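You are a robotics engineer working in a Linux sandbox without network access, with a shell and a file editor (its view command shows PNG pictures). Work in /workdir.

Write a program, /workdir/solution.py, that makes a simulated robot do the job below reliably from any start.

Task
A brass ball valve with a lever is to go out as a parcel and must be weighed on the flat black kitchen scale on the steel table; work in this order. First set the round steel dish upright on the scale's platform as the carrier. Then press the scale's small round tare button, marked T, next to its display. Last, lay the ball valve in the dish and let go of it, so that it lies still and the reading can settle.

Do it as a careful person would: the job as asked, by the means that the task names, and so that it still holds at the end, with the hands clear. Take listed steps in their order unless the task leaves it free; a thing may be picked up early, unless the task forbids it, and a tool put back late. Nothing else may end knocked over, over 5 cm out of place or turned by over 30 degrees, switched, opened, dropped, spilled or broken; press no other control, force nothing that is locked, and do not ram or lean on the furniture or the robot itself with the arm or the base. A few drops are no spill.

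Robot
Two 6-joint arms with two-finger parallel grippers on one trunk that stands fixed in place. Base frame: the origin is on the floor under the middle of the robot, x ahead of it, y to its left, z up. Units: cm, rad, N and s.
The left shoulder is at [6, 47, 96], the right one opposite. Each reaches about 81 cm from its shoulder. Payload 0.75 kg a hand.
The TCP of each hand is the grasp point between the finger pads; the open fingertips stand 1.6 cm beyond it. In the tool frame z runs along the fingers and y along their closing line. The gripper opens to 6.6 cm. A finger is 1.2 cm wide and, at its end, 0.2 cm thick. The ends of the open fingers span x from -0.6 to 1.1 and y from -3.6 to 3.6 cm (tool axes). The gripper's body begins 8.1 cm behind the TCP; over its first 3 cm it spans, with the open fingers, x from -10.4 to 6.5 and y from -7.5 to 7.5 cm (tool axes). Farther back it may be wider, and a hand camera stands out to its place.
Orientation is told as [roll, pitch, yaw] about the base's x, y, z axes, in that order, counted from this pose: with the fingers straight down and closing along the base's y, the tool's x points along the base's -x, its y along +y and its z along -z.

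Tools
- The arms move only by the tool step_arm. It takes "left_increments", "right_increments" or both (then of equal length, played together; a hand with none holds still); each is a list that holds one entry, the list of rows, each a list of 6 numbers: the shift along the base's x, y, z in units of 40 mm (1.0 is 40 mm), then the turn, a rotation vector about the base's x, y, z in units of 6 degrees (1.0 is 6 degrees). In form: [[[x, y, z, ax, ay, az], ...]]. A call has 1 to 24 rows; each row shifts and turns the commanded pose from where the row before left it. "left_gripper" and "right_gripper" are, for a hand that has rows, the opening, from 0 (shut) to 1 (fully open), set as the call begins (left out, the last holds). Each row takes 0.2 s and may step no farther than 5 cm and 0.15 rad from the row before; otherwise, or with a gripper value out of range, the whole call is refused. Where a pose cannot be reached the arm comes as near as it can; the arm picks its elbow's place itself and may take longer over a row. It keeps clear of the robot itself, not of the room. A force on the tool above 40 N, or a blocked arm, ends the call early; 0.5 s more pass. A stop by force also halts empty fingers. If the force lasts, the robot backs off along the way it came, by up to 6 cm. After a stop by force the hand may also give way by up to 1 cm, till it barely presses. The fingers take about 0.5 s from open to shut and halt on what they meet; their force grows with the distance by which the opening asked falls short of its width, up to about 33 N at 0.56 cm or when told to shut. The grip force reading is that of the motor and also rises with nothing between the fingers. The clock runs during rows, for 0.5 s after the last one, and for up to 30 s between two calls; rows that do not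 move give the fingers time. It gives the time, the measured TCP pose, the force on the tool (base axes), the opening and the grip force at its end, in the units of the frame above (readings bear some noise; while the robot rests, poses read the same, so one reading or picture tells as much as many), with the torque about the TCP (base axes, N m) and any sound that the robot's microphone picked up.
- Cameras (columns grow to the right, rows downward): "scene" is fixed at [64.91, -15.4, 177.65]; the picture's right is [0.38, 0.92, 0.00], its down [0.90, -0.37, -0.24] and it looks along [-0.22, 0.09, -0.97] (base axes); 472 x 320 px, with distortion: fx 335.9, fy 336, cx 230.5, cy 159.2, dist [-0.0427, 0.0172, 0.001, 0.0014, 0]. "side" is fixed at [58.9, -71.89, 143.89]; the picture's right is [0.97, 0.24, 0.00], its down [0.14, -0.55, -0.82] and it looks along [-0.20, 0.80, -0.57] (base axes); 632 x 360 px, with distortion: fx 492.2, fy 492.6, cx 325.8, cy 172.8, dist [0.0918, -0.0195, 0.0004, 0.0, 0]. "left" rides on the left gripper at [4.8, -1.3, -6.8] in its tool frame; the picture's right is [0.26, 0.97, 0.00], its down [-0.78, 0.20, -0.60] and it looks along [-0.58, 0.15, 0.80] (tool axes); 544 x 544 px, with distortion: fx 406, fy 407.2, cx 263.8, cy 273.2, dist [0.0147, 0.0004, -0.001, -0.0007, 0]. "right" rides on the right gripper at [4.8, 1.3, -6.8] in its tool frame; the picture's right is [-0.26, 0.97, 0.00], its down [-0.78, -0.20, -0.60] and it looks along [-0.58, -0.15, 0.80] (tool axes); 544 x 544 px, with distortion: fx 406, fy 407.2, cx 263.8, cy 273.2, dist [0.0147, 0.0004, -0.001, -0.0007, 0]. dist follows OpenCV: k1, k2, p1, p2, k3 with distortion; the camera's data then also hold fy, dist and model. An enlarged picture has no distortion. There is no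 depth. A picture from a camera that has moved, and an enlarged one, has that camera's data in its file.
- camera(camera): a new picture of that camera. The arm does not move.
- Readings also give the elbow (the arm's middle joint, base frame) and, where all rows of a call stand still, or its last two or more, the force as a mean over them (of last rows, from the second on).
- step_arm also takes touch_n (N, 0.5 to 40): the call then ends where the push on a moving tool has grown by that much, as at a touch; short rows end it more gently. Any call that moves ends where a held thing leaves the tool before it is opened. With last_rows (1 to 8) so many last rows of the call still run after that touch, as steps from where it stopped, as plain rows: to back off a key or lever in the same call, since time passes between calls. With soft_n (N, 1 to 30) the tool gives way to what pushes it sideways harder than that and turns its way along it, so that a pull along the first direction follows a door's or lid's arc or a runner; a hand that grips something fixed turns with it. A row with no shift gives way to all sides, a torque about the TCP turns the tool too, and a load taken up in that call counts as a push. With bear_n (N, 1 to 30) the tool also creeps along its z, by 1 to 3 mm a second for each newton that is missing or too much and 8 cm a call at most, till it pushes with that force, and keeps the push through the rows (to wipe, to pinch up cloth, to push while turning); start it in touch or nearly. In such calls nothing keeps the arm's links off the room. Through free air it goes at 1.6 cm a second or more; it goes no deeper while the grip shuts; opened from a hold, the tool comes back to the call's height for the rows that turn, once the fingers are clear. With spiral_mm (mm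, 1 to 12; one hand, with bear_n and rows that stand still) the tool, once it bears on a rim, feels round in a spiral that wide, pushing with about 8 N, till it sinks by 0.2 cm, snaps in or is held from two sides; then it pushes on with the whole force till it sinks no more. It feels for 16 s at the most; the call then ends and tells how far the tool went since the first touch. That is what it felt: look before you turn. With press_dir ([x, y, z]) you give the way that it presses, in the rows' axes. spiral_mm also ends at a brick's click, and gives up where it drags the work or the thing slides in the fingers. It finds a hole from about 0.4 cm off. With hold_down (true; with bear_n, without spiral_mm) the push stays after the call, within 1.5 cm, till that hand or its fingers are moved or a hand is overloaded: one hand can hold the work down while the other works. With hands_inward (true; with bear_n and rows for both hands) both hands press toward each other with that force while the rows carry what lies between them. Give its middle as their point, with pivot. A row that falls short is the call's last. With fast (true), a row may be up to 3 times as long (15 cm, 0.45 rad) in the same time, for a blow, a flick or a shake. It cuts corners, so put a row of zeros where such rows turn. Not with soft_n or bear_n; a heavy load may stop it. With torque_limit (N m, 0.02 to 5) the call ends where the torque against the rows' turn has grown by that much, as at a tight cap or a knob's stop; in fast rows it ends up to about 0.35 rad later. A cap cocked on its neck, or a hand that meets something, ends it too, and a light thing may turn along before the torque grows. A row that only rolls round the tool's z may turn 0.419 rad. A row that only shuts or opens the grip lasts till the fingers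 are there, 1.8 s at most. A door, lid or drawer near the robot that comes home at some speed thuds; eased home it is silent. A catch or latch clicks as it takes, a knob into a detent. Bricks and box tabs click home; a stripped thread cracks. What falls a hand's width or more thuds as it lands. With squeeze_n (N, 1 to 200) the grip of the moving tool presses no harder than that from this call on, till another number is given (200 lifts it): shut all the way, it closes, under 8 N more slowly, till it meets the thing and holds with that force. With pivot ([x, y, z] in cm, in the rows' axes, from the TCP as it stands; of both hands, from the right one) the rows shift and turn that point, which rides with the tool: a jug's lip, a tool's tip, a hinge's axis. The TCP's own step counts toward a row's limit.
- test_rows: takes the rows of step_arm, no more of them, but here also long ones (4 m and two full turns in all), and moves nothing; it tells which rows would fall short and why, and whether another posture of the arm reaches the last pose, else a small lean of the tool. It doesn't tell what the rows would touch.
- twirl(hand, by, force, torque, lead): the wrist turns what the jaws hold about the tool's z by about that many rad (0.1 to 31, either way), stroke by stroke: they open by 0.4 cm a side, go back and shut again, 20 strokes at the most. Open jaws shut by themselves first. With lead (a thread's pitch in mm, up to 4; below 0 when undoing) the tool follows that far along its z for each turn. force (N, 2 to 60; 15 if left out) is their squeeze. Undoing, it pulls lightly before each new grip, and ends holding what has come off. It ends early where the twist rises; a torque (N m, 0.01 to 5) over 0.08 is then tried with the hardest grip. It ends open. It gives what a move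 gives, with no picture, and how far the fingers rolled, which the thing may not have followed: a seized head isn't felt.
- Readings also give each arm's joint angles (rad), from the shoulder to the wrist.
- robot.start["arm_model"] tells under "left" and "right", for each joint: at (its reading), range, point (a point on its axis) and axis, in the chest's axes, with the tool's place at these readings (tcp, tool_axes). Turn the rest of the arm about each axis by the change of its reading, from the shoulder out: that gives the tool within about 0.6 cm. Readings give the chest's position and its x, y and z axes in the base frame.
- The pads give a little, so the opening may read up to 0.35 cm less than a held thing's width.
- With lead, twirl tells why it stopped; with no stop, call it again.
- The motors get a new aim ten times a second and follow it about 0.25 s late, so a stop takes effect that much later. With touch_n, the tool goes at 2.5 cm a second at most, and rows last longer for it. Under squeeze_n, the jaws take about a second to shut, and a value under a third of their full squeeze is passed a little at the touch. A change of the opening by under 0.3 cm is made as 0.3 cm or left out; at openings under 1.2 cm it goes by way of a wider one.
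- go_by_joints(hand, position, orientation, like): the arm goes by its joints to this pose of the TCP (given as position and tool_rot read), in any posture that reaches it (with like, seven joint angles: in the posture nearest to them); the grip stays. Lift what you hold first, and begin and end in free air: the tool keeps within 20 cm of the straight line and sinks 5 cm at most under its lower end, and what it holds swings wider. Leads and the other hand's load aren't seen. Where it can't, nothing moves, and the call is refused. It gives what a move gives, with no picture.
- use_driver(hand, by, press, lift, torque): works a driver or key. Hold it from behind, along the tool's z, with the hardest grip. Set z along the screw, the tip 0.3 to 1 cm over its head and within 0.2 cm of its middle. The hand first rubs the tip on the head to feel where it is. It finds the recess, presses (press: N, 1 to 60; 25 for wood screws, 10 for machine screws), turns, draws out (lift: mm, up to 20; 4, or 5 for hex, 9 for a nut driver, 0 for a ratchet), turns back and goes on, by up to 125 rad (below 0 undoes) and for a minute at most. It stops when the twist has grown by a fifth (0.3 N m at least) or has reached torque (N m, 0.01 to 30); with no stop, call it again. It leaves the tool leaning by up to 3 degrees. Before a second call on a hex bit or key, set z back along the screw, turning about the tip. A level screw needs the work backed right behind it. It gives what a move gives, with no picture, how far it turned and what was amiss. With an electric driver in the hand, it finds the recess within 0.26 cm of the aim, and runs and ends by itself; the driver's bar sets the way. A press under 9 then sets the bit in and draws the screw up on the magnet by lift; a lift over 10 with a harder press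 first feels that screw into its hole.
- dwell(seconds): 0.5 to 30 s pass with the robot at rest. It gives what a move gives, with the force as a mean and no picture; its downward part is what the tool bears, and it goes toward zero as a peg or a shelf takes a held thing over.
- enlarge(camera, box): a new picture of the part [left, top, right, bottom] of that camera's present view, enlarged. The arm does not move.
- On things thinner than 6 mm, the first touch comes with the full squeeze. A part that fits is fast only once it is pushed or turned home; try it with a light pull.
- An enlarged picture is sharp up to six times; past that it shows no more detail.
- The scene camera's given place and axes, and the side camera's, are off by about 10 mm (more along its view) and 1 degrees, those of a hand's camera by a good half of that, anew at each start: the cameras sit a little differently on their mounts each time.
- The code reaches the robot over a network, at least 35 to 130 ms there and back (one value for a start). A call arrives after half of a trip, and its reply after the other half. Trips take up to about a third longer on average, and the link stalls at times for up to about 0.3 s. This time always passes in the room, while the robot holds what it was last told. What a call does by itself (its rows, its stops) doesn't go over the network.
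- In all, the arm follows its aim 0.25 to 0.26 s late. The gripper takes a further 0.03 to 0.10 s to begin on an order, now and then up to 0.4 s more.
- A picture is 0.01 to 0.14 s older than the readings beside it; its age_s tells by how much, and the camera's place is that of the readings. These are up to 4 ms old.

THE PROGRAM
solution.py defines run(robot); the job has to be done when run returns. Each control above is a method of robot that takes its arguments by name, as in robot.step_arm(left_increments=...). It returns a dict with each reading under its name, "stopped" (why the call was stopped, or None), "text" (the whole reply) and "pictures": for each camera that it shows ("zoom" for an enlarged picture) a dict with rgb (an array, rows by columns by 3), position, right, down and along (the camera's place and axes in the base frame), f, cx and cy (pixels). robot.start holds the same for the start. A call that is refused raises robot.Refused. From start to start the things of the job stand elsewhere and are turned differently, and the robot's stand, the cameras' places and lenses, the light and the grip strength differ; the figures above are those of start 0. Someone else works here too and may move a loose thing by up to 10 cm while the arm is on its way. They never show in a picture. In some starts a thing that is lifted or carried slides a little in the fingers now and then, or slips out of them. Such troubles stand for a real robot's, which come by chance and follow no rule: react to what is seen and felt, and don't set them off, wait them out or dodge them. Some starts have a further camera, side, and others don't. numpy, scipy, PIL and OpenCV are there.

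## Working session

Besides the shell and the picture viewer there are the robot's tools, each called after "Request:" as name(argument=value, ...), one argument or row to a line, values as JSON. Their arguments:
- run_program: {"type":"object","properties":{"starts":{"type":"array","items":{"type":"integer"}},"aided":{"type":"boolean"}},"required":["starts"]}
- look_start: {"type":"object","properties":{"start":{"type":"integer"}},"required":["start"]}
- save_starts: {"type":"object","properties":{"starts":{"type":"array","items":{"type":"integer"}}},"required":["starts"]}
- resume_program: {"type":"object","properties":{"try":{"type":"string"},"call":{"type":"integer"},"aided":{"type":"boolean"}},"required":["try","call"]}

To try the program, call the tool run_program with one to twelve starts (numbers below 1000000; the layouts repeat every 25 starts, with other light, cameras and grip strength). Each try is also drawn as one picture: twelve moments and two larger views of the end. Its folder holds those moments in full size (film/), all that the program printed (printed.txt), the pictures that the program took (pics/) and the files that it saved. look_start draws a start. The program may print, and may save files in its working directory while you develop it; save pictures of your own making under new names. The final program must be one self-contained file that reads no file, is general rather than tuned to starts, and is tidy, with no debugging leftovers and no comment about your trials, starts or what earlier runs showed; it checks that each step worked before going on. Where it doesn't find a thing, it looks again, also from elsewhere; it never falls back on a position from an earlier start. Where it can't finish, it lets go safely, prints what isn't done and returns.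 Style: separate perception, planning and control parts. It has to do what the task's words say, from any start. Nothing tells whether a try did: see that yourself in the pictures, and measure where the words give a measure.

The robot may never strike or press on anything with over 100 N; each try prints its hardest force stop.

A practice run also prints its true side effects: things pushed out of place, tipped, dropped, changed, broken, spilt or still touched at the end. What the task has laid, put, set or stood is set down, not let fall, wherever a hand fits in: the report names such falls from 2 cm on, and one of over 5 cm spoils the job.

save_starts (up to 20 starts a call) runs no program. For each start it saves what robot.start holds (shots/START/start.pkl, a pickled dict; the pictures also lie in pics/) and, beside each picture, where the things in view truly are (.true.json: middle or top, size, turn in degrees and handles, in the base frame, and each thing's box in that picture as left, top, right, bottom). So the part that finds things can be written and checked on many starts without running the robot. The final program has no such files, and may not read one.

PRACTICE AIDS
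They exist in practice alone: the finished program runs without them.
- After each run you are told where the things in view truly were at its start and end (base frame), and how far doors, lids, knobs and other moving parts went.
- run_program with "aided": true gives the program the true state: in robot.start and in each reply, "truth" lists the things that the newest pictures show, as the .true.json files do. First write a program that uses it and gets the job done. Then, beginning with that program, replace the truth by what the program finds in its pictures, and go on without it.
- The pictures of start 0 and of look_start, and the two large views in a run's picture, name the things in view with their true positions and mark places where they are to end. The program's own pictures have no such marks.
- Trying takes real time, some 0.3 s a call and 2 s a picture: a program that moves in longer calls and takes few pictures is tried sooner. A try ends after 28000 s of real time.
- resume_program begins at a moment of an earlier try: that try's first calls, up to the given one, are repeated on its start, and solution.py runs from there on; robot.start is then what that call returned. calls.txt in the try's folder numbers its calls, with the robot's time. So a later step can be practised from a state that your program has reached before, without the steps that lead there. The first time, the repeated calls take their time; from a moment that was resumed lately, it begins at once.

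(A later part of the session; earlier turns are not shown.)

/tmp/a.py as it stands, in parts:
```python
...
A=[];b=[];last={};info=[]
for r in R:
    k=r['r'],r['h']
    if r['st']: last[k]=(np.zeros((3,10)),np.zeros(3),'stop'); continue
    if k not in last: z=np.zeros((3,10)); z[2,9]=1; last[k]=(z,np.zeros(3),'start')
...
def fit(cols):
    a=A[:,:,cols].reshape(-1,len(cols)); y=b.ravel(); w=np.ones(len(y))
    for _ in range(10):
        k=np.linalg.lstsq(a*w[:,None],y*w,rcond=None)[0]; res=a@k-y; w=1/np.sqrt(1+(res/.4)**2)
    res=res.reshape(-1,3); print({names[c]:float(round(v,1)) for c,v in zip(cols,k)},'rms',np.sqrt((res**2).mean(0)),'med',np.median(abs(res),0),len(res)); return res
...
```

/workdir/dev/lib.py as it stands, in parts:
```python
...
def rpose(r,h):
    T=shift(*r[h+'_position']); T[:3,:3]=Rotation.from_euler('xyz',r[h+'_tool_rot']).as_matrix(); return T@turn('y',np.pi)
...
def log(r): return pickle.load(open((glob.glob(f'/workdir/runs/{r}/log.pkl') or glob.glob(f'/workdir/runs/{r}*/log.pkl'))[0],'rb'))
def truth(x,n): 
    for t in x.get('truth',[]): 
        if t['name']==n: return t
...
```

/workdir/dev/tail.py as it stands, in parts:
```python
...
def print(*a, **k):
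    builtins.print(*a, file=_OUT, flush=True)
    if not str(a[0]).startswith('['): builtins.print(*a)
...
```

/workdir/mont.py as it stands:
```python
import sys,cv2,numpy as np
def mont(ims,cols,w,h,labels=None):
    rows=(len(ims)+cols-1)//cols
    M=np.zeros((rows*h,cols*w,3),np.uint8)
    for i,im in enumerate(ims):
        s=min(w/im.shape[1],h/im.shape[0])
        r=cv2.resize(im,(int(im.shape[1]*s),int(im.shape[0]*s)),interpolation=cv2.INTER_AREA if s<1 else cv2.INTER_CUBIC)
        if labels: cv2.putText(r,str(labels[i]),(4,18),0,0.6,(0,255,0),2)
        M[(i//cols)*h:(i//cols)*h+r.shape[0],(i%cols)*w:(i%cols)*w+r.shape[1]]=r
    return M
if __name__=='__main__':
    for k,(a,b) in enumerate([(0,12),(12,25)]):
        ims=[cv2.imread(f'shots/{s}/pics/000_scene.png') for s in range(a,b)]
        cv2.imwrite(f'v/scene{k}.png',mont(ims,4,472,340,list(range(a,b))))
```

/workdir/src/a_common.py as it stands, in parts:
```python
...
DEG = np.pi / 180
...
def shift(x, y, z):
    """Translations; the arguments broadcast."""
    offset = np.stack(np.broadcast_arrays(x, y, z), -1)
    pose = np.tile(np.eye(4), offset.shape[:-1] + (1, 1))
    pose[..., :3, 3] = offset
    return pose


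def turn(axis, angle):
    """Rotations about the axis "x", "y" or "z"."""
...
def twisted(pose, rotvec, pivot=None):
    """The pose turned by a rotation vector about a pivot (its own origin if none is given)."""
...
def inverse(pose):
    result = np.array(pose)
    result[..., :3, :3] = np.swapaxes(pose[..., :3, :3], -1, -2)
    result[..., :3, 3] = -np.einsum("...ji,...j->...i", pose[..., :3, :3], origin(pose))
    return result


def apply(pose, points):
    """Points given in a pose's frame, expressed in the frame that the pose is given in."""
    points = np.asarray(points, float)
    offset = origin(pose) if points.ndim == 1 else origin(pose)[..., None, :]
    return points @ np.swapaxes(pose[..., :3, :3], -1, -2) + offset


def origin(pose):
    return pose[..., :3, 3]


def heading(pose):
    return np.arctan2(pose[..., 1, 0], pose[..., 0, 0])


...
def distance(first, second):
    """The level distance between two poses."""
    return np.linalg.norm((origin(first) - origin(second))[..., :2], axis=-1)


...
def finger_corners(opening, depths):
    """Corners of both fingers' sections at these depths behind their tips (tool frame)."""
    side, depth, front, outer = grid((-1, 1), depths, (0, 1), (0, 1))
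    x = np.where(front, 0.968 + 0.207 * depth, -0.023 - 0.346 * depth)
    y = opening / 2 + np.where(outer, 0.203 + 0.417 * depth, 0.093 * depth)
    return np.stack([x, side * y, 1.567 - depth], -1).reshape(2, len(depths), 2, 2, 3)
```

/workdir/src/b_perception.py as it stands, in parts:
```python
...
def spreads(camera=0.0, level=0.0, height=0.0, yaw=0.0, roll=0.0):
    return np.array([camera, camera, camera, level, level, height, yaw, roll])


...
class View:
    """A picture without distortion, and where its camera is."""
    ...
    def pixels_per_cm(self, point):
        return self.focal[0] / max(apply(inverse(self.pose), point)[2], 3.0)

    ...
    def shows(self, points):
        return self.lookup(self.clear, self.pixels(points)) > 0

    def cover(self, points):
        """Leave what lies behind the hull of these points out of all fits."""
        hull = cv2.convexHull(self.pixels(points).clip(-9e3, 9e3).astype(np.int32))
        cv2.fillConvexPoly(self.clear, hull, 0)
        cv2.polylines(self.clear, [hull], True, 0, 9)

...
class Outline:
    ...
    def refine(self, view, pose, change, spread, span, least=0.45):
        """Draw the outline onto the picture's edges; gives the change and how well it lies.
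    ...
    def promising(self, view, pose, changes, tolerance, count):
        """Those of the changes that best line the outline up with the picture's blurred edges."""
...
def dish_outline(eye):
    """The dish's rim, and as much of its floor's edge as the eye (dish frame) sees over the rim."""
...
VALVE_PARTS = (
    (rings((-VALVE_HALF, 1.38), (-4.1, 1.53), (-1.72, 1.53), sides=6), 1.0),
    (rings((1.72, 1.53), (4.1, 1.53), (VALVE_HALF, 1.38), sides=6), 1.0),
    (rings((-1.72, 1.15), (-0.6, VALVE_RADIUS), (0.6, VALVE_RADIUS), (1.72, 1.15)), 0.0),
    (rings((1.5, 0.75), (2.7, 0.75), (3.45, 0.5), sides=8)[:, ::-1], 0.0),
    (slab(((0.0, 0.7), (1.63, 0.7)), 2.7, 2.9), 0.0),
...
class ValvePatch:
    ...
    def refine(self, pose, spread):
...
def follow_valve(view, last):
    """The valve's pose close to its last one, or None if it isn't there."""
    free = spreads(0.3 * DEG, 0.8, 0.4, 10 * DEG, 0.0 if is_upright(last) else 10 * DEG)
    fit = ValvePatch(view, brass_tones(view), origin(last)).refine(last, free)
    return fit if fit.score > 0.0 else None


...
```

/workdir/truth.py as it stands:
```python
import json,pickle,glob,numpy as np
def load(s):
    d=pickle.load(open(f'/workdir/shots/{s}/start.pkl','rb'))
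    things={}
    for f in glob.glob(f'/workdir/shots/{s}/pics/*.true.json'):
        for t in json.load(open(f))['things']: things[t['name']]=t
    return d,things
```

```bash
cd /workdir; sed -i "s/^for r in R:/for r in [r for r in R if r['qc'] is not None]:/" /tmp/a.py; python /tmp/a.py
```

```text
{'sh s*G': 21.1, 'sh G': 29.5, 'sh L': 10.0, 'el s': 7.2, 'start z': 0.7} rms [0.17 0.19 0.32] med [0.1  0.14 0.1 ] 455
{'sh s*G': 21.0, 'sh G': 27.0, 'sh L': 10.2, 'el s': 7.2, 'sh 1': 3.4, 'start z': 0.8} rms [0.17 0.19 0.33] med [0.1  0.14 0.09] 455
{'sh s*G': 20.4, 'sh G': -1.3, 'sh L': 9.9, 'el s': 6.6, 'el G': -44.2, 'sh 1': -16.0, 'el 1': 26.0, 'sh T': 20.6, 'start z': 0.1} rms [0.19 0.17 0.22] med [0.1  0.12 0.09] 455
{'sh s*G': 20.7, 'sh G': 22.6, 'sh L': 10.2, 'el s': 6.9, 'el G': -13.6, 'start z': 0.8} rms [0.17 0.17 0.33] med [0.1  0.11 0.09] 455
{'sh s': 2.0, 'sh s*G': 18.7, 'sh G': 23.6, 'sh L': 9.9, 'el s': 6.9, 'el G': -13.0, 'start z': 0.9} rms [0.17 0.17 0.34] med [0.1  0.11 0.09] 455
{'sh s*G': 20.9, 'sh L': 10.5, 'el s': 7.8, 'sh T': 23.7, 'start z': 0.6} rms [0.18 0.19 0.31] med [0.1  0.13 0.09] 455
('009_start0', 1, 0.0, 'start') [-0.21  0.06  0.11] [-0.19  0.18 -0.32]
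('009_start0', 2, 0.0, 'start') [-0.24 -0.12 -0.25] [-0.16 -0.12  0.04]
('009_start13', 1, 0.0, 'start') [-0.07  0.12  0.17] [-0.34  0.12 -0.38]
('009_start13', 2, 0.0, 'start') [ 0.06  0.16 -0.21] [-0.46 -0.4   0.01]
('009_start15', 1, 0.0, 'start') [-0.06  0.13  0.12] [-0.35  0.11 -0.33]
('009_start15', 2, 0.0, 'start') [-0.1  -0.21 -0.06] [-0.3  -0.03 -0.16]
('009_start15', 124, 0.0, 'stop') [0.31 0.08 1.82] [-0.39 -0.11  1.67]
('009_start15', 151, 0.0, 'stop') [ 0.5  -0.1   1.44] [-0.53  0.09  1.93]
('009_start15', 179, 0.0, 'stop') [ 0.57 -0.15  1.68] [-0.53  0.17  1.73]
('009_start2', 1, 0.0, 'start') [-0.07  0.01 -0.28] [-0.33  0.24  0.07]
('009_start2', 2, 0.0, 'start') [-0.14  0.03  0.21] [-0.27 -0.27 -0.42]
('009_start24', 1, 0.0, 'start') [ 0.21 -0.16  0.38] [-0.63  0.4  -0.57]
('009_start24', 2, 0.0, 'start') [-0.32 -0.22 -0.4 ] [-0.08 -0.01  0.18]
('009_start24', 56, 0.0, 'stop') [-0.04  0.24  1.28] [ 0.28 -0.2   0.01]
('009_start24', 86, 0.0, 'stop') [0.19 0.4  1.73] [ 0.06 -0.37 -0.37]
('009_start24', 115, 0.0, 'stop') [-0.    0.29  1.04] [ 0.26 -0.26  0.32]
('009_start24', 146, 0.0, 'stop') [0.14 0.3  1.45] [ 0.11 -0.27 -0.08]
('009_start24', 167, 1.0, 'stop') [-0.01  0.14  1.4 ] [-0.07 -0.15 -0.18]
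('009_start24', 195, 1.0, 'stop') [-0.1   0.29  1.48] [ 0.01 -0.3  -0.28]
('009_start24', 223, 1.0, 'stop') [-0.11  0.18  1.4 ] [ 0.02 -0.18 -0.22]
('009_start24', 251, 1.0, 'stop') [0.02 0.16 1.15] [-0.1  -0.16  0.03]
('009_start24', 279, 1.0, 'stop') [0.06 0.25 1.32] [-0.14 -0.26 -0.14]
('009_start24', 307, 1.0, 'stop') [0.08 0.24 1.34] [-0.16 -0.24 -0.19]
('009_start24', 337, 1.0, 'stop') [-0.47 -0.04  1.26] [ 0.38  0.04 -0.13]
('009_start24', 366, 1.0, 'stop') [0.04 0.25 1.04] [-0.11 -0.25  0.13]
('009_start7', 1, 0.0, 'start') [-0.05  0.1   0.16] [-0.36  0.15 -0.37]
('009_start7', 2, 0.0, 'start') [-0.09  0.04 -0.08] [-0.31 -0.29 -0.13]
```

```bash
cd /workdir; sed -i "s/last\[k\]=(np.zeros((3,10)),np.zeros(3),'stop')/last[k]=(np.outer((0,0,1),np.eye(10)[9]),np.zeros(3),'stop')/" /tmp/a.py; sed -i '/^fit(\[1,2,3,4,9\])/,$d' /tmp/a.py; cat >> /tmp/a.py <<'EOF'
for c in ([1,2,3,4,9],[1,2,3,4,6,9],[1,3,4,6,8],[1,3,4,8,9],[1,3,4,6,8,9],[1,3,4,5,6,7,8],[1,2,3,4,5,6,7],[1,2,3,4,5,7],[1,2,3,4,7],[1,3,4,5,7]):
    res=fit(c); print('     start',np.mean([r[2] for r,i in zip(res,info) if i[3]=='start']).round(2),'stop',np.mean([r[2] for r,i in zip(res,info) if i[3]=='stop']).round(2),'else rms',np.sqrt(np.mean([r[2]**2 for r,i in zip(res,info) if not i[3]])).round(3))
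EOF
python /tmp/a.py
```

```text
{'sh s*G': 21.1, 'sh G': 29.5, 'sh L': 9.9, 'el s': 7.2, 'start z': 1.2} rms [0.17 0.19 0.2 ] med [0.1  0.14 0.1 ] 455
     start -0.49 stop 0.27 else rms 0.178
{'sh s*G': 20.9, 'sh G': 25.0, 'sh L': 10.2, 'el s': 7.0, 'sh 1': 6.2, 'start z': 1.3} rms [0.17 0.19 0.2 ] med [0.1  0.14 0.1 ] 455
     start -0.5 stop 0.27 else rms 0.177
{'sh s*G': 20.8, 'sh L': 10.7, 'el s': 7.8, 'sh 1': 1.9, 'sh T': 22.4} rms [0.17 0.19 0.33] med [0.1  0.14 0.09] 455
     start 0.64 stop 1.42 else rms 0.171
{'sh s*G': 20.8, 'sh L': 10.5, 'el s': 7.7, 'sh T': 23.7, 'start z': 1.1} rms [0.18 0.19 0.2 ] med [0.1  0.13 0.09] 455
     start -0.48 stop 0.29 else rms 0.17
{'sh s*G': 20.7, 'sh L': 10.8, 'el s': 7.4, 'sh 1': 8.5, 'sh T': 18.8, 'start z': 1.3} rms [0.17 0.19 0.2 ] med [0.1  0.14 0.09] 455
     start -0.5 stop 0.28 else rms 0.169
{'sh s*G': 20.4, 'sh L': 9.8, 'el s': 6.6, 'el G': -46.0, 'sh 1': -17.5, 'el 1': 27.6, 'sh T': 20.0} rms [0.19 0.17 0.22] med [0.1  0.12 0.09] 455
     start 0.03 stop 0.77 else rms 0.163
{'sh s*G': 20.6, 'sh G': 26.6, 'sh L': 9.0, 'el s': 6.3, 'el G': -45.8, 'sh 1': -20.3, 'el 1': 26.4} rms [0.19 0.17 0.23] med [0.1  0.12 0.1 ] 455
     start 0.09 stop 0.8 else rms 0.177
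{'sh s*G': 20.4, 'sh G': 18.0, 'sh L': 10.3, 'el s': 6.4, 'el G': -29.1, 'el 1': 16.5} rms [0.17 0.17 0.3 ] med [0.1  0.12 0.1 ] 455
     start 0.53 stop 1.28 else rms 0.174
{'sh s*G': 21.0, 'sh G': 27.8, 'sh L': 10.1, 'el s': 7.5, 'el 1': -6.8} rms [0.17 0.18 0.37] med [0.1  0.13 0.09] 455
     start 0.88 stop 1.63 else rms 0.177
{'sh s*G': 19.3, 'sh L': 11.6, 'el s': 5.5, 'el G': -70.4, 'el 1': 44.8} rms [0.23 0.19 0.25] med [0.14 0.13 0.13] 455
     start 0.1 stop 0.79 else rms 0.204
```

```bash
cd /workdir; python - <<'EOF'
exec(open('/workdir/dev/lib.py').read())
for r,ns in (('009_start15',list(range(138,144))+list(range(167,172))+list(range(195,199))),('007_start1',range(103,114)),('009_start2',range(63,69))):
  for name,x in log(r):
    if x['n'] in ns:
        t=truth(x,'ball valve'); l=truth(x,'ball valve lever'); h='right' if r=='009_start15' else 'left'
        print(r,x['n'],x['state'][h+'_position'],x['state'][h+'_gripper_width'],t and (t['centre'],t['yaw'],t['tilt']), l and l['centre'])
print(t,l)
for name,x in log('009_start24')[-6:]: print(name, list(x.get('pictures',{})))
EOF
ls runs/009_start24/pics | tail -3; ls runs/009_start24/film | tail -3
```

```text
009_start15 138 [71.68, -18.67, 87.16] 2.55 ([74.8, -16.5, 87.2], 17.0, 0) [76.3, -16.1, 89.8]
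009_start15 139 [71.75, -18.67, 88.67] 2.55 ([75.0, -16.7, 88.7], 15.0, 1) [76.5, -16.4, 91.3]
009_start15 140 [71.73, -18.68, 88.43] 2.55 ([75.0, -16.7, 88.5], 15.0, 0) [76.4, -16.4, 91.1]
009_start15 141 [71.56, -18.68, 88.4] 2.55 ([74.8, -16.8, 88.4], 14.0, 1) [76.3, -16.4, 91.0]
009_start15 142 [71.14, -18.47, 89.19] 2.55 ([74.4, -16.6, 89.3], 14.0, 1) [75.9, -16.2, 91.8]
009_start15 143 [71.79, -18.81, 87.25] 2.55 ([75.0, -16.9, 87.3], 15.0, 1) [76.5, -16.5, 89.9]
009_start15 167 [71.72, -18.61, 87.23] 2.57 ([74.9, -16.6, 87.2], 14.0, 0) [76.4, -16.3, 89.8]
009_start15 168 [71.76, -18.58, 88.54] 2.57 ([75.0, -16.8, 88.5], 13.0, 1) [76.5, -16.4, 91.1]
009_start15 169 [71.85, -18.59, 88.68] 2.57 ([75.1, -16.8, 88.7], 13.0, 1) [76.6, -16.5, 91.2]
009_start15 170 [71.48, -18.53, 88.38] 2.57 ([74.8, -16.8, 88.4], 12.0, 1) [76.3, -16.4, 90.9]
009_start15 171 [71.8, -18.77, 87.52] 2.57 ([75.1, -16.9, 87.3], 12.0, 4) [76.7, -16.5, 89.8]
009_start15 195 [71.91, -18.49, 87.12] 2.57 ([75.2, -16.7, 87.2], 13.0, 0) [76.6, -16.3, 89.8]
009_start15 196 [71.81, -18.65, 87.72] 2.57 ([75.1, -17.0, 87.8], 11.0, 1) [76.6, -16.7, 90.3]
009_start15 197 [71.87, -18.43, 88.6] 2.57 ([75.2, -16.8, 88.7], 11.0, 1) [76.7, -16.5, 91.2]
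009_start15 198 [71.81, -18.49, 89.04] 2.57 ([75.2, -16.9, 89.1], 11.0, 1) [76.6, -16.6, 91.7]
007_start1 103 [40.44, -1.19, 87.38] 3.22 ([40.7, -0.9, 87.2], -15.0, 0) [42.2, -1.3, 89.8]
007_start1 104 [40.58, -1.38, 89.89] 3.22 ([40.8, -1.2, 89.7], -15.0, 0) [42.3, -1.6, 92.3]
007_start1 105 [53.47, 13.03, 94.54] 2.97 ([53.5, 13.2, 95.1], -20.0, 2) [55.0, 12.7, 97.6]
007_start1 106 [53.67, 13.27, 90.33] 2.97 ([53.7, 13.5, 90.9], -19.0, 1) [55.2, 12.9, 93.4]
007_start1 107 [53.62, 12.95, 90.89] 2.97 ([53.7, 13.2, 91.4], -19.0, 1) [55.1, 12.6, 93.9]
007_start1 108 [53.51, 12.93, 90.24] 2.97 ([53.6, 13.1, 90.8], -19.0, 1) [55.0, 12.6, 93.3]
007_start1 109 [53.51, 12.88, 90.11] 2.97 ([53.6, 13.1, 90.6], -19.0, 1) [55.0, 12.6, 93.2]
007_start1 110 [53.6, 12.83, 90.11] 2.97 ([53.6, 13.0, 90.6], -19.0, 0) [55.1, 12.5, 93.2]
007_start1 111 [53.64, 12.8, 90.11] 2.97 ([53.7, 13.0, 90.6], -19.0, 0) [55.1, 12.5, 93.2]
007_start1 112 [53.78, 12.74, 90.51] 2.97 ([53.8, 12.9, 91.0], -19.0, 0) [55.2, 12.5, 93.6]
007_start1 113 [53.81, 12.67, 90.61] 6.58 ([53.9, 12.9, 90.4], -19.0, 0) [55.3, 12.4, 93.0]
009_start2 63 [61.39, 7.79, 87.3] 6.6 ([61.6, 7.3, 87.2], -44.0, 0) [62.7, 6.3, 89.8]
009_start2 64 [61.4, 7.79, 87.38] 3.44 ([61.7, 7.5, 87.3], -44.0, 0) [62.8, 6.5, 89.8]
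009_start2 65 [61.73, 7.86, 90.44] 1.52 ([61.8, 7.7, 87.5], -35.0, 1) [63.1, 6.9, 90.1]
009_start2 66 [61.6, 7.91, 90.1] 1.51 ([61.7, 7.8, 87.2], -34.0, 0) [63.0, 6.9, 89.8]
009_start2 67 [58.91, 9.21, 94.58] 1.51 ([59.0, 9.1, 91.7], -34.0, 2) [60.2, 8.2, 94.2]
009_start2 68 [29.17, 32.78, 112.4] 1.51 ([27.6, 32.8, 109.6], -6.0, 35) [30.3, 32.7, 110.8]
{'name': 'ball valve', 'centre': [27.6, 32.8, 109.6], 'size': [8.5, 3.4, 4.4], 'yaw': -6.0, 'tilt': 35, 'foot_top_z': [105.2, 114.0]} {'name': 'ball valve lever', 'centre': [30.3, 32.7, 110.8], 'handles': [[31.7, 32.6, 110.2]], 'moves': 'turns', 'axis': [-0.58, -0.01, -0.81], 'pivot': [28.9, 32.8, 111.4], 'now': -0.0, 'shut_open': [90.0, 0.0]}
step_arm []
step_arm []
step_arm []
camera ['scene']
dwell []
enlarge ['zoom']
535_scene.png
537_zoom.json
537_zoom.png
09_676s.png
10_781s.png
11_840s.png
```

```bash
cd /workdir; cat dev/pics.py; python - <<'EOF'
exec(open('/workdir/dev/lib.py').read())
ims=[];labs=[]
for r,ns in (('009_start24',(21,23,35,37,39)),('009_start13',(21,37,39,77,79,94,109))):
  for name,x in log(r):
    if x['n'] in ns and name=='camera':
        k,p=list(x['pictures'].items())[0]; ims.append(np.ascontiguousarray(p['rgb'][...,::-1])); labs.append(f"{r} {x['n']}")
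cv2.imwrite('v/p.png',mont(ims,4,400,400,labs))
EOF
```

```text
import sys,glob,cv2,os
sys.path.insert(0,'/workdir')
from mont import mont
r=sys.argv[1]; pat=sys.argv[2:] 
fs=sorted(glob.glob(f'/workdir/runs/{r}*/pics/*.png'))
fs=[f for f in fs if not os.path.basename(f).startswith('000') and (not pat or any(p in os.path.basename(f) for p in pat))]
n=len(fs); cols=2 if n<=4 else 3 if n<=9 else 4 if n<=12 else 5
w=1500//cols
cv2.imwrite('/workdir/v/p.png',mont([cv2.imread(f) for f in fs],cols,w,w,[os.path.basename(f)[:-4] for f in fs]))
```

View /workdir/v/p.png

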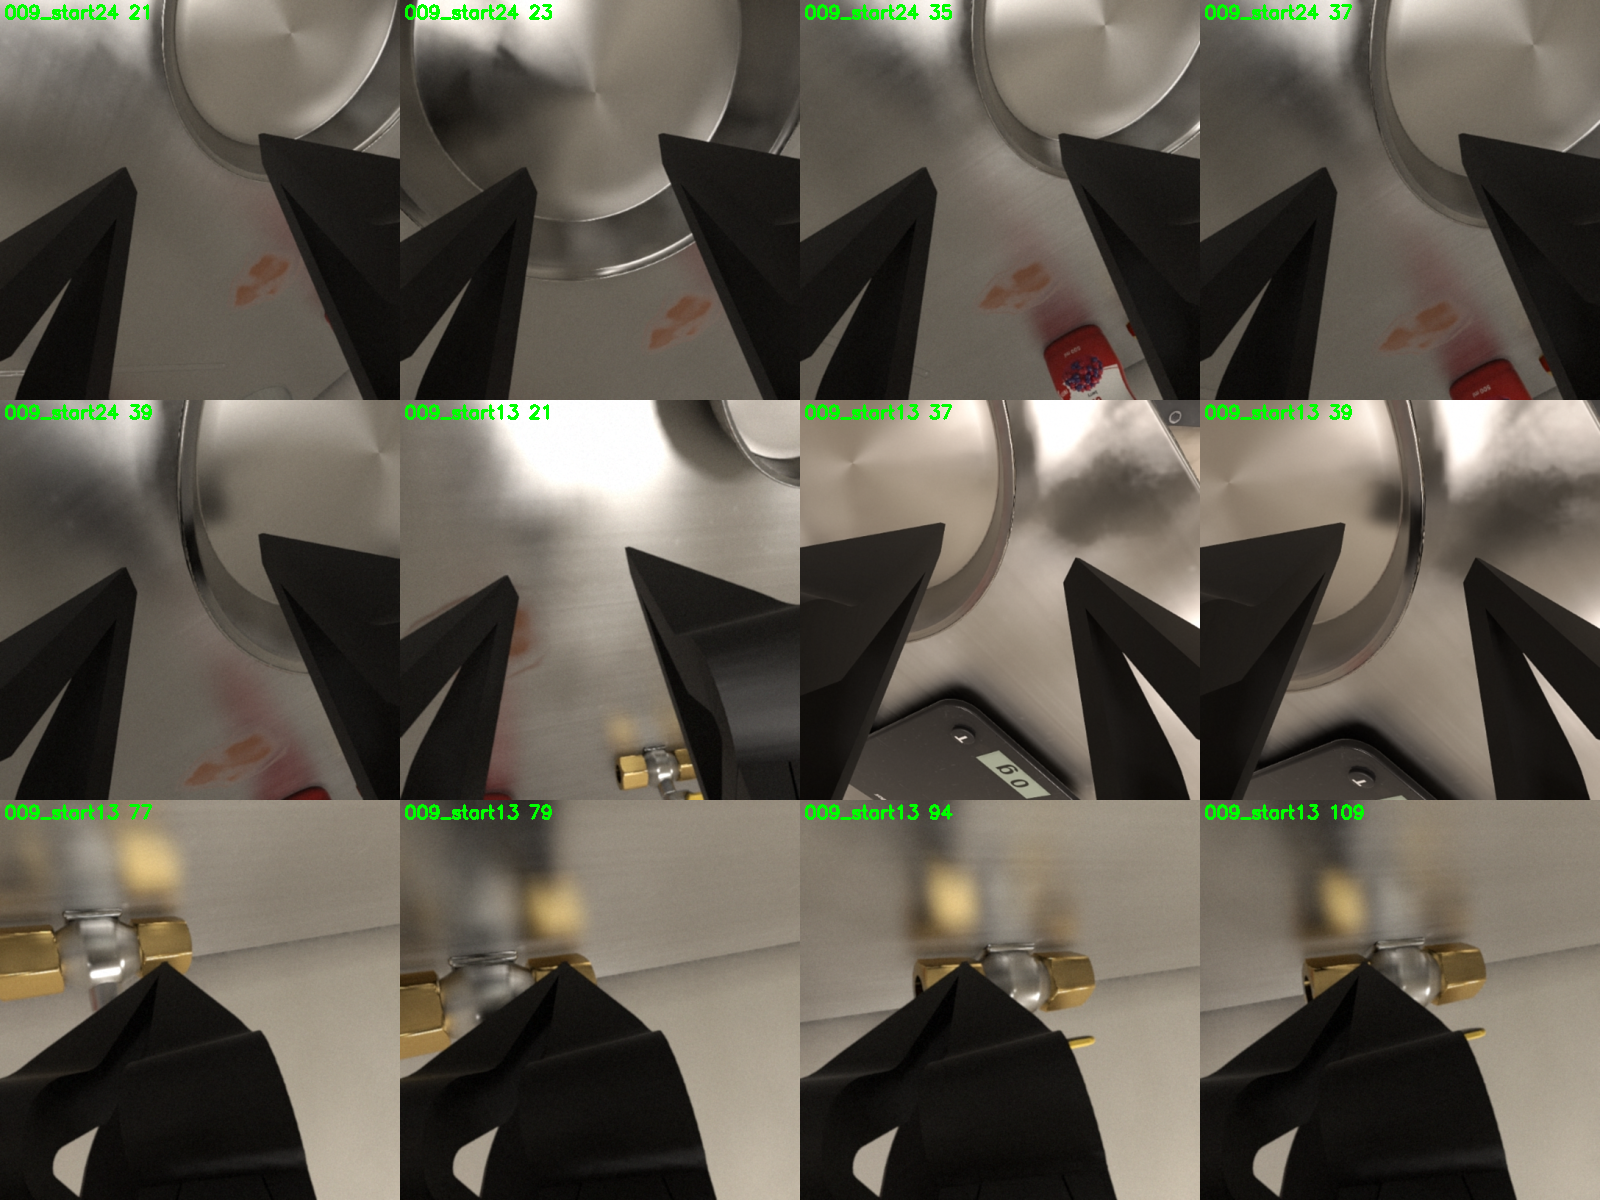

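```bash
cd /workdir; cat > dev/t_follow.py <<'EOF'
exec(open('/workdir/dev/lib.py').read())
import re
def handview(x):
    k,p=list(x['pictures'].items())[0]; v=View(p); P=twisted(rpose(x['state'],k),x['skew'][k]); v.pose,v.pivot=P@x['mounts'][k],origin(P)
    for f in finger_corners(x['state'][k+'_gripper_width'],(0,5.5)): v.cover(apply(P,f.reshape(-1,3)))
    return v,P
def cases(what,pat='009*'):
    for r in sorted(glob.glob('/workdir/runs/'+pat)):
        ns=[int(m) for m in re.findall(r'^\[(\d+) \d+s\]   follow\(\w+, %s'%what,open(r+'/trace.txt').read(),re.M)]
        if what=='valve' and r.endswith('009_start13'): ns+=[79,94]
        for name,x in log(r.split('/')[-1]):
            if x['n'] in ns and name=='camera': yield r.split('/')[-1],x
if __name__=='__main__':
  for r,x in cases('dish'):
    if r=='009_start24' and x['n']>130: continue
    v,P=handview(x); last=x['world']['dish']; t=time.time()
    o=dish_outline(apply(inverse(last),origin(v.pose))); out=[]
    for sp in (spreads(.3*DEG,.6,.25),):
        span=float(np.clip(.3*v.pixels_per_cm(origin(last)),2.5,16))
        ch=sp*np.random.default_rng(0).uniform(-2,2,(6000,8)); seeds=o.promising(v,last,ch,.7*span,14)
        fits=[o.refine(v,last,s,sp,1.5*span,0.2) for s in (np.zeros(8),*seeds)]
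        c,s=max(fits,key=lambda f:f[1]-0.004*((f[0]/np.maximum(sp,1e-6))**2).sum()); out.append('%s %.2f'%(c[3:6],s))
    d=truth(x,'steel parts dish')
    print(r,x['n'],out,'seen %.2f'%v.shows(apply(last,o.points)).mean(),'true-last',d and np.array(d['centre'])[:2]-origin(last)[:2],'%.1fs'%(time.time()-t))
EOF
python dev/t_follow.py
```

```text
009_start0 21 ['[-0.04  0.31  0.13] 0.94'] seen 0.34 true-last [-0.04  0.46] 0.4s
009_start0 23 ['[-0.09  0.23  0.25] 0.92'] seen 0.27 true-last [-0.04  0.46] 0.4s
009_start0 25 ['[-0.06  0.22  0.09] 0.88'] seen 0.25 true-last [-0.04  0.46] 0.4s
009_start0 44 ['[-0.03 -0.22  0.17] 0.86'] seen 0.32 true-last [0.62 0.35] 0.4s
009_start0 46 ['[-0.09 -0.24  0.21] 0.91'] seen 0.26 true-last [0.62 0.35] 0.4s
009_start0 48 ['[-0.07 -0.25  0.16] 0.88'] seen 0.25 true-last [0.62 0.35] 0.4s
009_start13 21 ['[-0.09  0.95  0.15] 0.14'] seen 0.41 true-last [-7.12  5.86] 0.3s
009_start13 23 ['[-1.16 -1.1  -0.19] 0.20'] seen 0.32 true-last [-7.12  5.86] 0.4s
009_start13 25 ['[-1.21 -1.02  0.26] 0.14'] seen 0.28 true-last [-7.12  5.86] 0.4s
009_start13 35 ['[ 0.25 -0.21  0.17] 0.95'] seen 0.27 true-last [0.77 0.73] 0.4s
009_start13 37 ['[ 0.2  -0.2   0.11] 0.91'] seen 0.24 true-last [0.77 0.73] 0.4s
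009_start13 39 ['[ 0.09 -0.21  0.15] 0.85'] seen 0.26 true-last [0.77 0.73] 0.4s
009_start15 22 ['[-0.59 -0.4   0.06] 0.90'] seen 0.35 true-last [0.24 0.2 ] 0.3s
009_start15 24 ['[-0.54 -0.5   0.03] 0.88'] seen 0.31 true-last [0.24 0.2 ] 0.3s
009_start15 26 ['[-0.43 -0.5  -0.  ] 0.95'] seen 0.29 true-last [0.24 0.2 ] 0.4s
009_start15 47 ['[ 0.07 -0.05  0.24] 0.93'] seen 0.24 true-last [0.06 0.09] 0.4s
009_start15 49 ['[-0.06 -0.04  0.14] 0.90'] seen 0.27 true-last [0.06 0.09] 0.4s
009_start15 51 ['[-0.1  -0.01  0.02] 0.86'] seen 0.23 true-last [0.06 0.09] 0.4s
009_start15 71 ['[-0.44  0.1  -0.21] 0.83'] seen 0.28 true-last [ 0.15 -0.12] 0.4s
009_start15 73 ['[-0.42  0.05 -0.28] 0.85'] seen 0.24 true-last [ 0.15 -0.12] 0.4s
009_start15 75 ['[-0.39  0.01 -0.32] 0.84'] seen 0.26 true-last [ 0.15 -0.12] 0.5s
009_start2 21 ['[ 0.21 -0.25  0.2 ] 0.88'] seen 0.26 true-last [ 0.44 -0.24] 0.4s
009_start2 23 ['[ 0.1  -0.27  0.22] 0.86'] seen 0.23 true-last [ 0.44 -0.24] 0.4s
009_start2 25 ['[ 0.21 -0.26  0.09] 0.77'] seen 0.23 true-last [ 0.44 -0.24] 0.4s
009_start24 21 ['[-0.54  0.5  -0.63] 0.85'] seen 0.34 true-last [-0.35  0.6 ] 0.3s
009_start24 23 ['[-1.31 -0.73 -0.19] 0.21'] seen 0.26 true-last [-4.75 -3.5 ] 0.4s
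009_start24 25 ['[-1.09 -0.65 -0.45] 0.24'] seen 0.24 true-last [-4.75 -3.5 ] 0.4s
009_start24 35 ['[-1.22  0.65 -0.49] 0.68'] seen 0.33 true-last [-0.37  0.62] 0.3s
009_start24 37 ['[-1.    0.69 -0.5 ] 0.70'] seen 0.28 true-last [-0.37  0.62] 0.4s
009_start24 39 ['[-1.07  0.69 -0.39] 0.71'] seen 0.24 true-last [-0.37  0.62] 0.4s
009_start24 64 ['[-1.28  0.7  -0.44] 0.71'] seen 0.33 true-last [-0.34  0.62] 0.3s
009_start24 66 ['[-1.04  0.68 -0.38] 0.71'] seen 0.27 true-last [-0.34  0.62] 0.3s
009_start24 68 ['[-1.04  0.72 -0.39] 0.77'] seen 0.24 true-last [-0.34  0.62] 0.4s
009_start24 94 ['[-1.17  0.69 -0.53] 0.68'] seen 0.34 true-last [-0.39  0.69] 0.3s
009_start24 96 ['[-1.03  0.74 -0.39] 0.72'] seen 0.27 true-last [-0.39  0.69] 0.3s
009_start24 98 ['[-1.07  0.75 -0.28] 0.73'] seen 0.24 true-last [-0.39  0.69] 0.4s
009_start24 123 ['[-1.15  0.72 -0.55] 0.69'] seen 0.33 true-last [-0.32  0.69] 0.3s
009_start24 125 ['[-1.08  0.7  -0.28] 0.69'] seen 0.28 true-last [-0.32  0.69] 0.3s
009_start24 127 ['[-1.04  0.77 -0.36] 0.70'] seen 0.24 true-last [-0.32  0.69] 0.4s
009_start7 21 ['[-0.58 -0.22 -0.15] 0.86'] seen 0.35 true-last [-0.15 -0.01] 0.3s
009_start7 23 ['[-0.55 -0.24 -0.21] 0.86'] seen 0.26 true-last [-0.15 -0.01] 0.3s
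009_start7 25 ['[-0.52 -0.26 -0.22] 0.88'] seen 0.26 true-last [-0.15 -0.01] 0.4s
009_start7 46 ['[ 0.02 -0.18  0.13] 0.78'] seen 0.28 true-last [ 0.46 -0.04] 0.4s
009_start7 48 ['[ 0.21 -0.21  0.27] 0.90'] seen 0.26 true-last [ 0.46 -0.04] 0.3s
009_start7 50 ['[ 0.19 -0.17  0.3 ] 0.84'] seen 0.24 true-last [ 0.46 -0.04] 0.4s
```

```bash
cd /workdir; cat > /tmp/a.py <<'EOF'
exec(open('/workdir/dev/t_follow.py').read().split("if __name__")[0])
rng=np.random.default_rng(1)
for r,x in cases('valve'):
    v,P=handview(x); last=x['world']['valve']; f=follow_valve(v,last); o=[]
    for d in (1.5,3,3,5,5):
        a=rng.uniform(0,7); g=shift(d*np.cos(a),d*np.sin(a),0)@last@turn('z',rng.uniform(-.5,.5)); h=follow_valve(v,g)
        o.append('%.2f/%.1f'%(h.score,distance(h.pose,f.pose)) if h else 'None')
    pts=np.concatenate([p for p,t in VALVE_PARTS if t])
    print(r,x['n'],'w %.1f'%x['state'][list(x['pictures'])[0]+'_gripper_width'],'%.2f'%f.score,origin(f.pose)-origin(last),'%.0f'%((heading(f.pose)-heading(last))/DEG),'seen %.2f'%v.shows(apply(last,pts)).mean(),o)
EOF
python /tmp/a.py
```

```text
009_start0 85 w 6.6 0.92 [ 0.12 -0.32 -0.08] -0 seen 0.92 ['0.85/1.0', '0.79/1.8', 'None', '0.31/3.9', '0.53/2.8']
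009_start0 87 w 6.6 0.90 [-0.1   0.04 -0.03] -0 seen 0.96 ['0.90/0.1', '0.81/1.7', 'None', 'None', 'None']
009_start0 89 w 6.6 0.72 [-0.76  0.45  0.33] 10 seen 0.85 ['0.77/0.8', '0.25/2.0', '0.55/2.1', '0.65/5.8', 'None']
009_start0 111 w 6.6 0.97 [-0.02  0.12  0.1 ] 0 seen 1.00 ['0.97/0.2', '0.23/1.7', '0.28/2.1', '0.41/4.4', '0.19/4.1']
009_start0 113 w 6.6 0.96 [-0.11  0.12  0.14] 1 seen 1.00 ['0.20/1.8', '0.75/0.6', '0.87/1.1', '0.07/4.7', 'None']
009_start0 115 w 6.6 0.84 [0.57 0.94 0.02] 17 seen 1.00 ['0.61/1.0', '0.75/2.3', '0.14/3.0', '0.39/5.3', '0.42/4.8']
009_start13 75 w 0.0 0.95 [ 0.22 -0.76 -0.1 ] 0 seen 0.75 ['0.86/0.2', '0.93/0.2', '0.93/0.7', '0.55/6.2', '0.88/1.2']
009_start13 77 w 0.0 0.92 [ 0.06  0.1  -0.09] -0 seen 0.42 ['0.92/0.3', '0.89/1.1', '0.76/1.5', '0.71/5.6', '0.77/2.5']
009_start13 79 w 0.0 0.59 [ 0.01  0.1  -0.06] -1 seen 0.23 ['0.52/0.4', '0.59/1.8', '0.62/2.2', '0.66/3.8', '0.45/3.5']
009_start13 90 w 0.0 0.94 [ 0.5  -0.57 -0.03] 2 seen 1.00 ['0.93/0.3', '0.34/3.1', '0.44/5.0', '0.11/7.0', '0.30/5.3']
009_start13 92 w 0.0 0.91 [0.02 0.15 0.07] 1 seen 0.90 ['0.91/0.3', '0.89/0.8', '0.54/2.6', '0.76/2.4', '0.74/2.4']
009_start13 94 w 0.0 0.71 [-0.22 -0.01  0.01] -1 seen 0.60 ['0.60/0.2', '0.51/5.3', '0.04/1.9', '0.46/5.6', '0.06/6.3']
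009_start13 105 w 0.0 0.94 [ 0.56 -0.7  -0.03] 1 seen 1.00 ['0.92/0.3', '0.94/0.2', '0.88/1.1', '0.58/6.5', '0.44/6.0']
009_start13 107 w 0.0 0.90 [0.08 0.16 0.04] 1 seen 0.94 ['0.90/0.1', '0.87/1.0', '0.83/1.3', '0.45/5.0', '0.51/5.5']
009_start13 109 w 0.0 0.81 [-0.22  0.05 -0.04] -1 seen 0.63 ['0.79/0.5', '0.69/4.6', '0.74/1.2', '0.46/6.2', '0.52/3.1']
009_start13 121 w 0.0 0.94 [-0.02 -0.83 -0.14] -2 seen 0.98 ['0.92/0.5', '0.27/3.9', '0.80/3.3', '0.42/6.0', '0.24/6.0']
009_start13 123 w 0.0 0.94 [-0.05  0.05 -0.05] 1 seen 0.81 ['0.91/0.5', '0.77/0.7', '0.91/1.0', '0.70/2.4', '0.13/6.7']
009_start13 125 w 0.0 0.95 [-0.04  0.09 -0.1 ] -0 seen 0.38 ['0.92/0.5', '0.65/1.0', '0.88/1.3', '0.69/4.6', '0.68/4.4']
009_start13 137 w 0.0 0.97 [ 0.14 -0.5   0.04] 1 seen 1.00 ['0.96/0.0', '0.78/3.9', '0.93/0.7', '0.60/4.7', '0.44/5.2']
009_start13 139 w 0.0 0.93 [-0.22  0.08 -0.05] 2 seen 0.92 ['0.93/0.2', '0.83/1.0', '0.90/0.6', '0.44/5.9', '0.63/3.5']
009_start13 141 w 0.0 0.87 [ 0.05  0.22 -0.01] 3 seen 0.81 ['0.86/0.7', '0.00/4.5', '0.51/2.9', '0.63/2.1', '0.46/6.0']
009_start13 153 w 0.0 0.93 [ 0.01 -0.99 -0.04] 2 seen 1.00 ['0.82/2.3', '0.89/1.4', '0.92/1.0', '0.83/2.7', '0.46/3.8']
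009_start13 155 w 0.0 0.93 [0.06 0.15 0.06] -2 seen 0.90 ['0.75/1.2', '0.75/2.3', '0.79/2.5', '0.60/5.2', '0.81/1.8']
009_start13 157 w 0.0 0.94 [-0.03 -0.   -0.2 ] -0 seen 0.52 ['0.91/0.5', '0.86/2.3', '0.83/1.4', '0.21/3.5', '0.78/2.8']
009_start15 108 w 6.6 0.85 [ 0.11 -0.92  0.1 ] -3 seen 1.00 ['0.81/1.1', '0.72/2.3', '0.00/5.4', 'None', '0.12/4.2']
009_start15 110 w 6.6 0.86 [-0.31 -0.17 -0.07] -1 seen 1.00 ['0.83/0.6', '0.73/1.5', '0.38/3.2', '0.75/1.8', 'None']
009_start15 112 w 6.6 0.82 [ 0.43  0.29 -0.09] -0 seen 1.00 ['0.76/1.1', '0.02/3.0', '0.82/1.1', '0.62/2.2', '0.28/4.8']
009_start15 133 w 5.0 0.95 [-0.12 -0.5  -0.07] -1 seen 1.00 ['0.90/0.4', '0.70/2.3', '0.64/2.7', '0.84/1.4', 'None']
009_start15 135 w 5.0 0.91 [ 0.03  0.03 -0.24] 1 seen 1.00 ['0.89/0.6', '0.10/2.2', '0.88/0.6', '0.09/4.8', 'None']
009_start15 137 w 5.0 0.92 [-0.02 -0.15 -0.05] -2 seen 1.00 ['0.24/1.9', '0.88/0.8', '0.39/4.0', 'None', '0.82/1.1']
009_start15 162 w 5.0 0.94 [-0.22 -0.51 -0.06] -1 seen 1.00 ['0.72/1.9', '0.93/0.6', '0.90/0.8', '0.23/5.4', '0.90/0.6']
009_start15 164 w 5.0 0.91 [-0.01 -0.   -0.2 ] -1 seen 1.00 ['0.90/0.4', '0.88/0.6', '0.81/2.1', 'None', '0.01/6.0']
009_start15 166 w 5.0 0.91 [ 0.08 -0.11 -0.11] -2 seen 1.00 ['0.20/1.7', '0.28/3.1', '0.26/3.8', 'None', '0.20/4.5']
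009_start15 190 w 5.0 0.95 [-0.25 -0.44 -0.12] -1 seen 1.00 ['0.77/1.0', '0.94/0.4', '0.70/2.5', '0.52/2.4', '0.16/5.7']
009_start15 192 w 5.0 0.91 [ 0.01 -0.04 -0.24] -0 seen 1.00 ['0.86/0.7', '0.00/4.7', '0.86/0.9', '0.77/2.1', '0.00/6.1']
009_start15 194 w 5.0 0.91 [ 0.03 -0.06 -0.09] -1 seen 1.00 ['0.87/0.9', '0.86/0.9', '0.00/4.6', 'None', '0.75/2.3']
009_start2 56 w 6.6 0.95 [-0.01 -0.12  0.  ] -1 seen 0.87 ['0.94/0.4', '0.90/1.2', '0.60/2.3', 'None', '0.06/3.8']
009_start2 58 w 6.6 0.92 [ 0.05  0.05 -0.05] 1 seen 0.92 ['0.91/0.3', '0.04/3.8', '0.82/0.9', 'None', '0.15/6.1']
009_start2 60 w 6.6 0.87 [-0.03  0.27  0.12] 2 seen 0.88 ['0.82/1.5', '0.79/2.4', '0.05/3.2', '0.58/5.9', '0.52/5.3']
009_start24 444 w 6.6 0.87 [0.6  0.19 1.04] 0 seen 0.88 ['0.76/1.0', '0.13/5.1', '0.69/1.7', '0.83/0.6', '0.14/5.9']
009_start24 446 w 6.6 0.90 [0.06 0.39 0.2 ] 6 seen 1.00 ['0.85/1.5', '0.90/0.4', '0.90/0.3', '0.16/4.3', '0.31/3.7']
009_start24 448 w 6.6 0.90 [ 0.31  0.43 -0.02] 8 seen 0.96 ['0.89/0.3', '0.90/0.9', '0.67/1.7', '0.07/4.4', '0.88/0.7']
009_start24 468 w 6.6 0.96 [ 0.01  0.01 -0.07] -0 seen 0.92 ['0.95/0.2', '0.84/1.5', '0.90/1.1', '0.16/5.6', 'None']
009_start24 470 w 6.6 0.94 [-0.02  0.03 -0.06] 0 seen 1.00 ['0.94/0.1', '0.10/4.7', '0.82/1.1', '0.00/7.0', 'None']
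009_start24 472 w 6.6 0.91 [ 0.01  0.05 -0.1 ] 2 seen 1.00 ['0.85/1.3', '0.89/0.3', '0.85/1.1', '0.06/5.1', '0.53/3.3']
009_start7 84 w 0.0 0.88 [-0.31  0.46 -0.32] 2 seen 0.94 ['0.86/0.2', '0.84/0.7', '0.84/0.5', '0.59/2.6', '0.12/6.6']
009_start7 86 w 0.0 0.86 [-0.04  0.07  0.08] 1 seen 0.85 ['0.86/0.2', '0.67/3.4', '0.68/2.8', '0.57/4.7', '0.51/5.4']
009_start7 88 w 0.0 0.78 [ 0.19  0.17 -0.02] 3 seen 0.60 ['0.72/0.5', '0.73/1.5', '0.12/3.2', 'None', '0.50/5.8']
```

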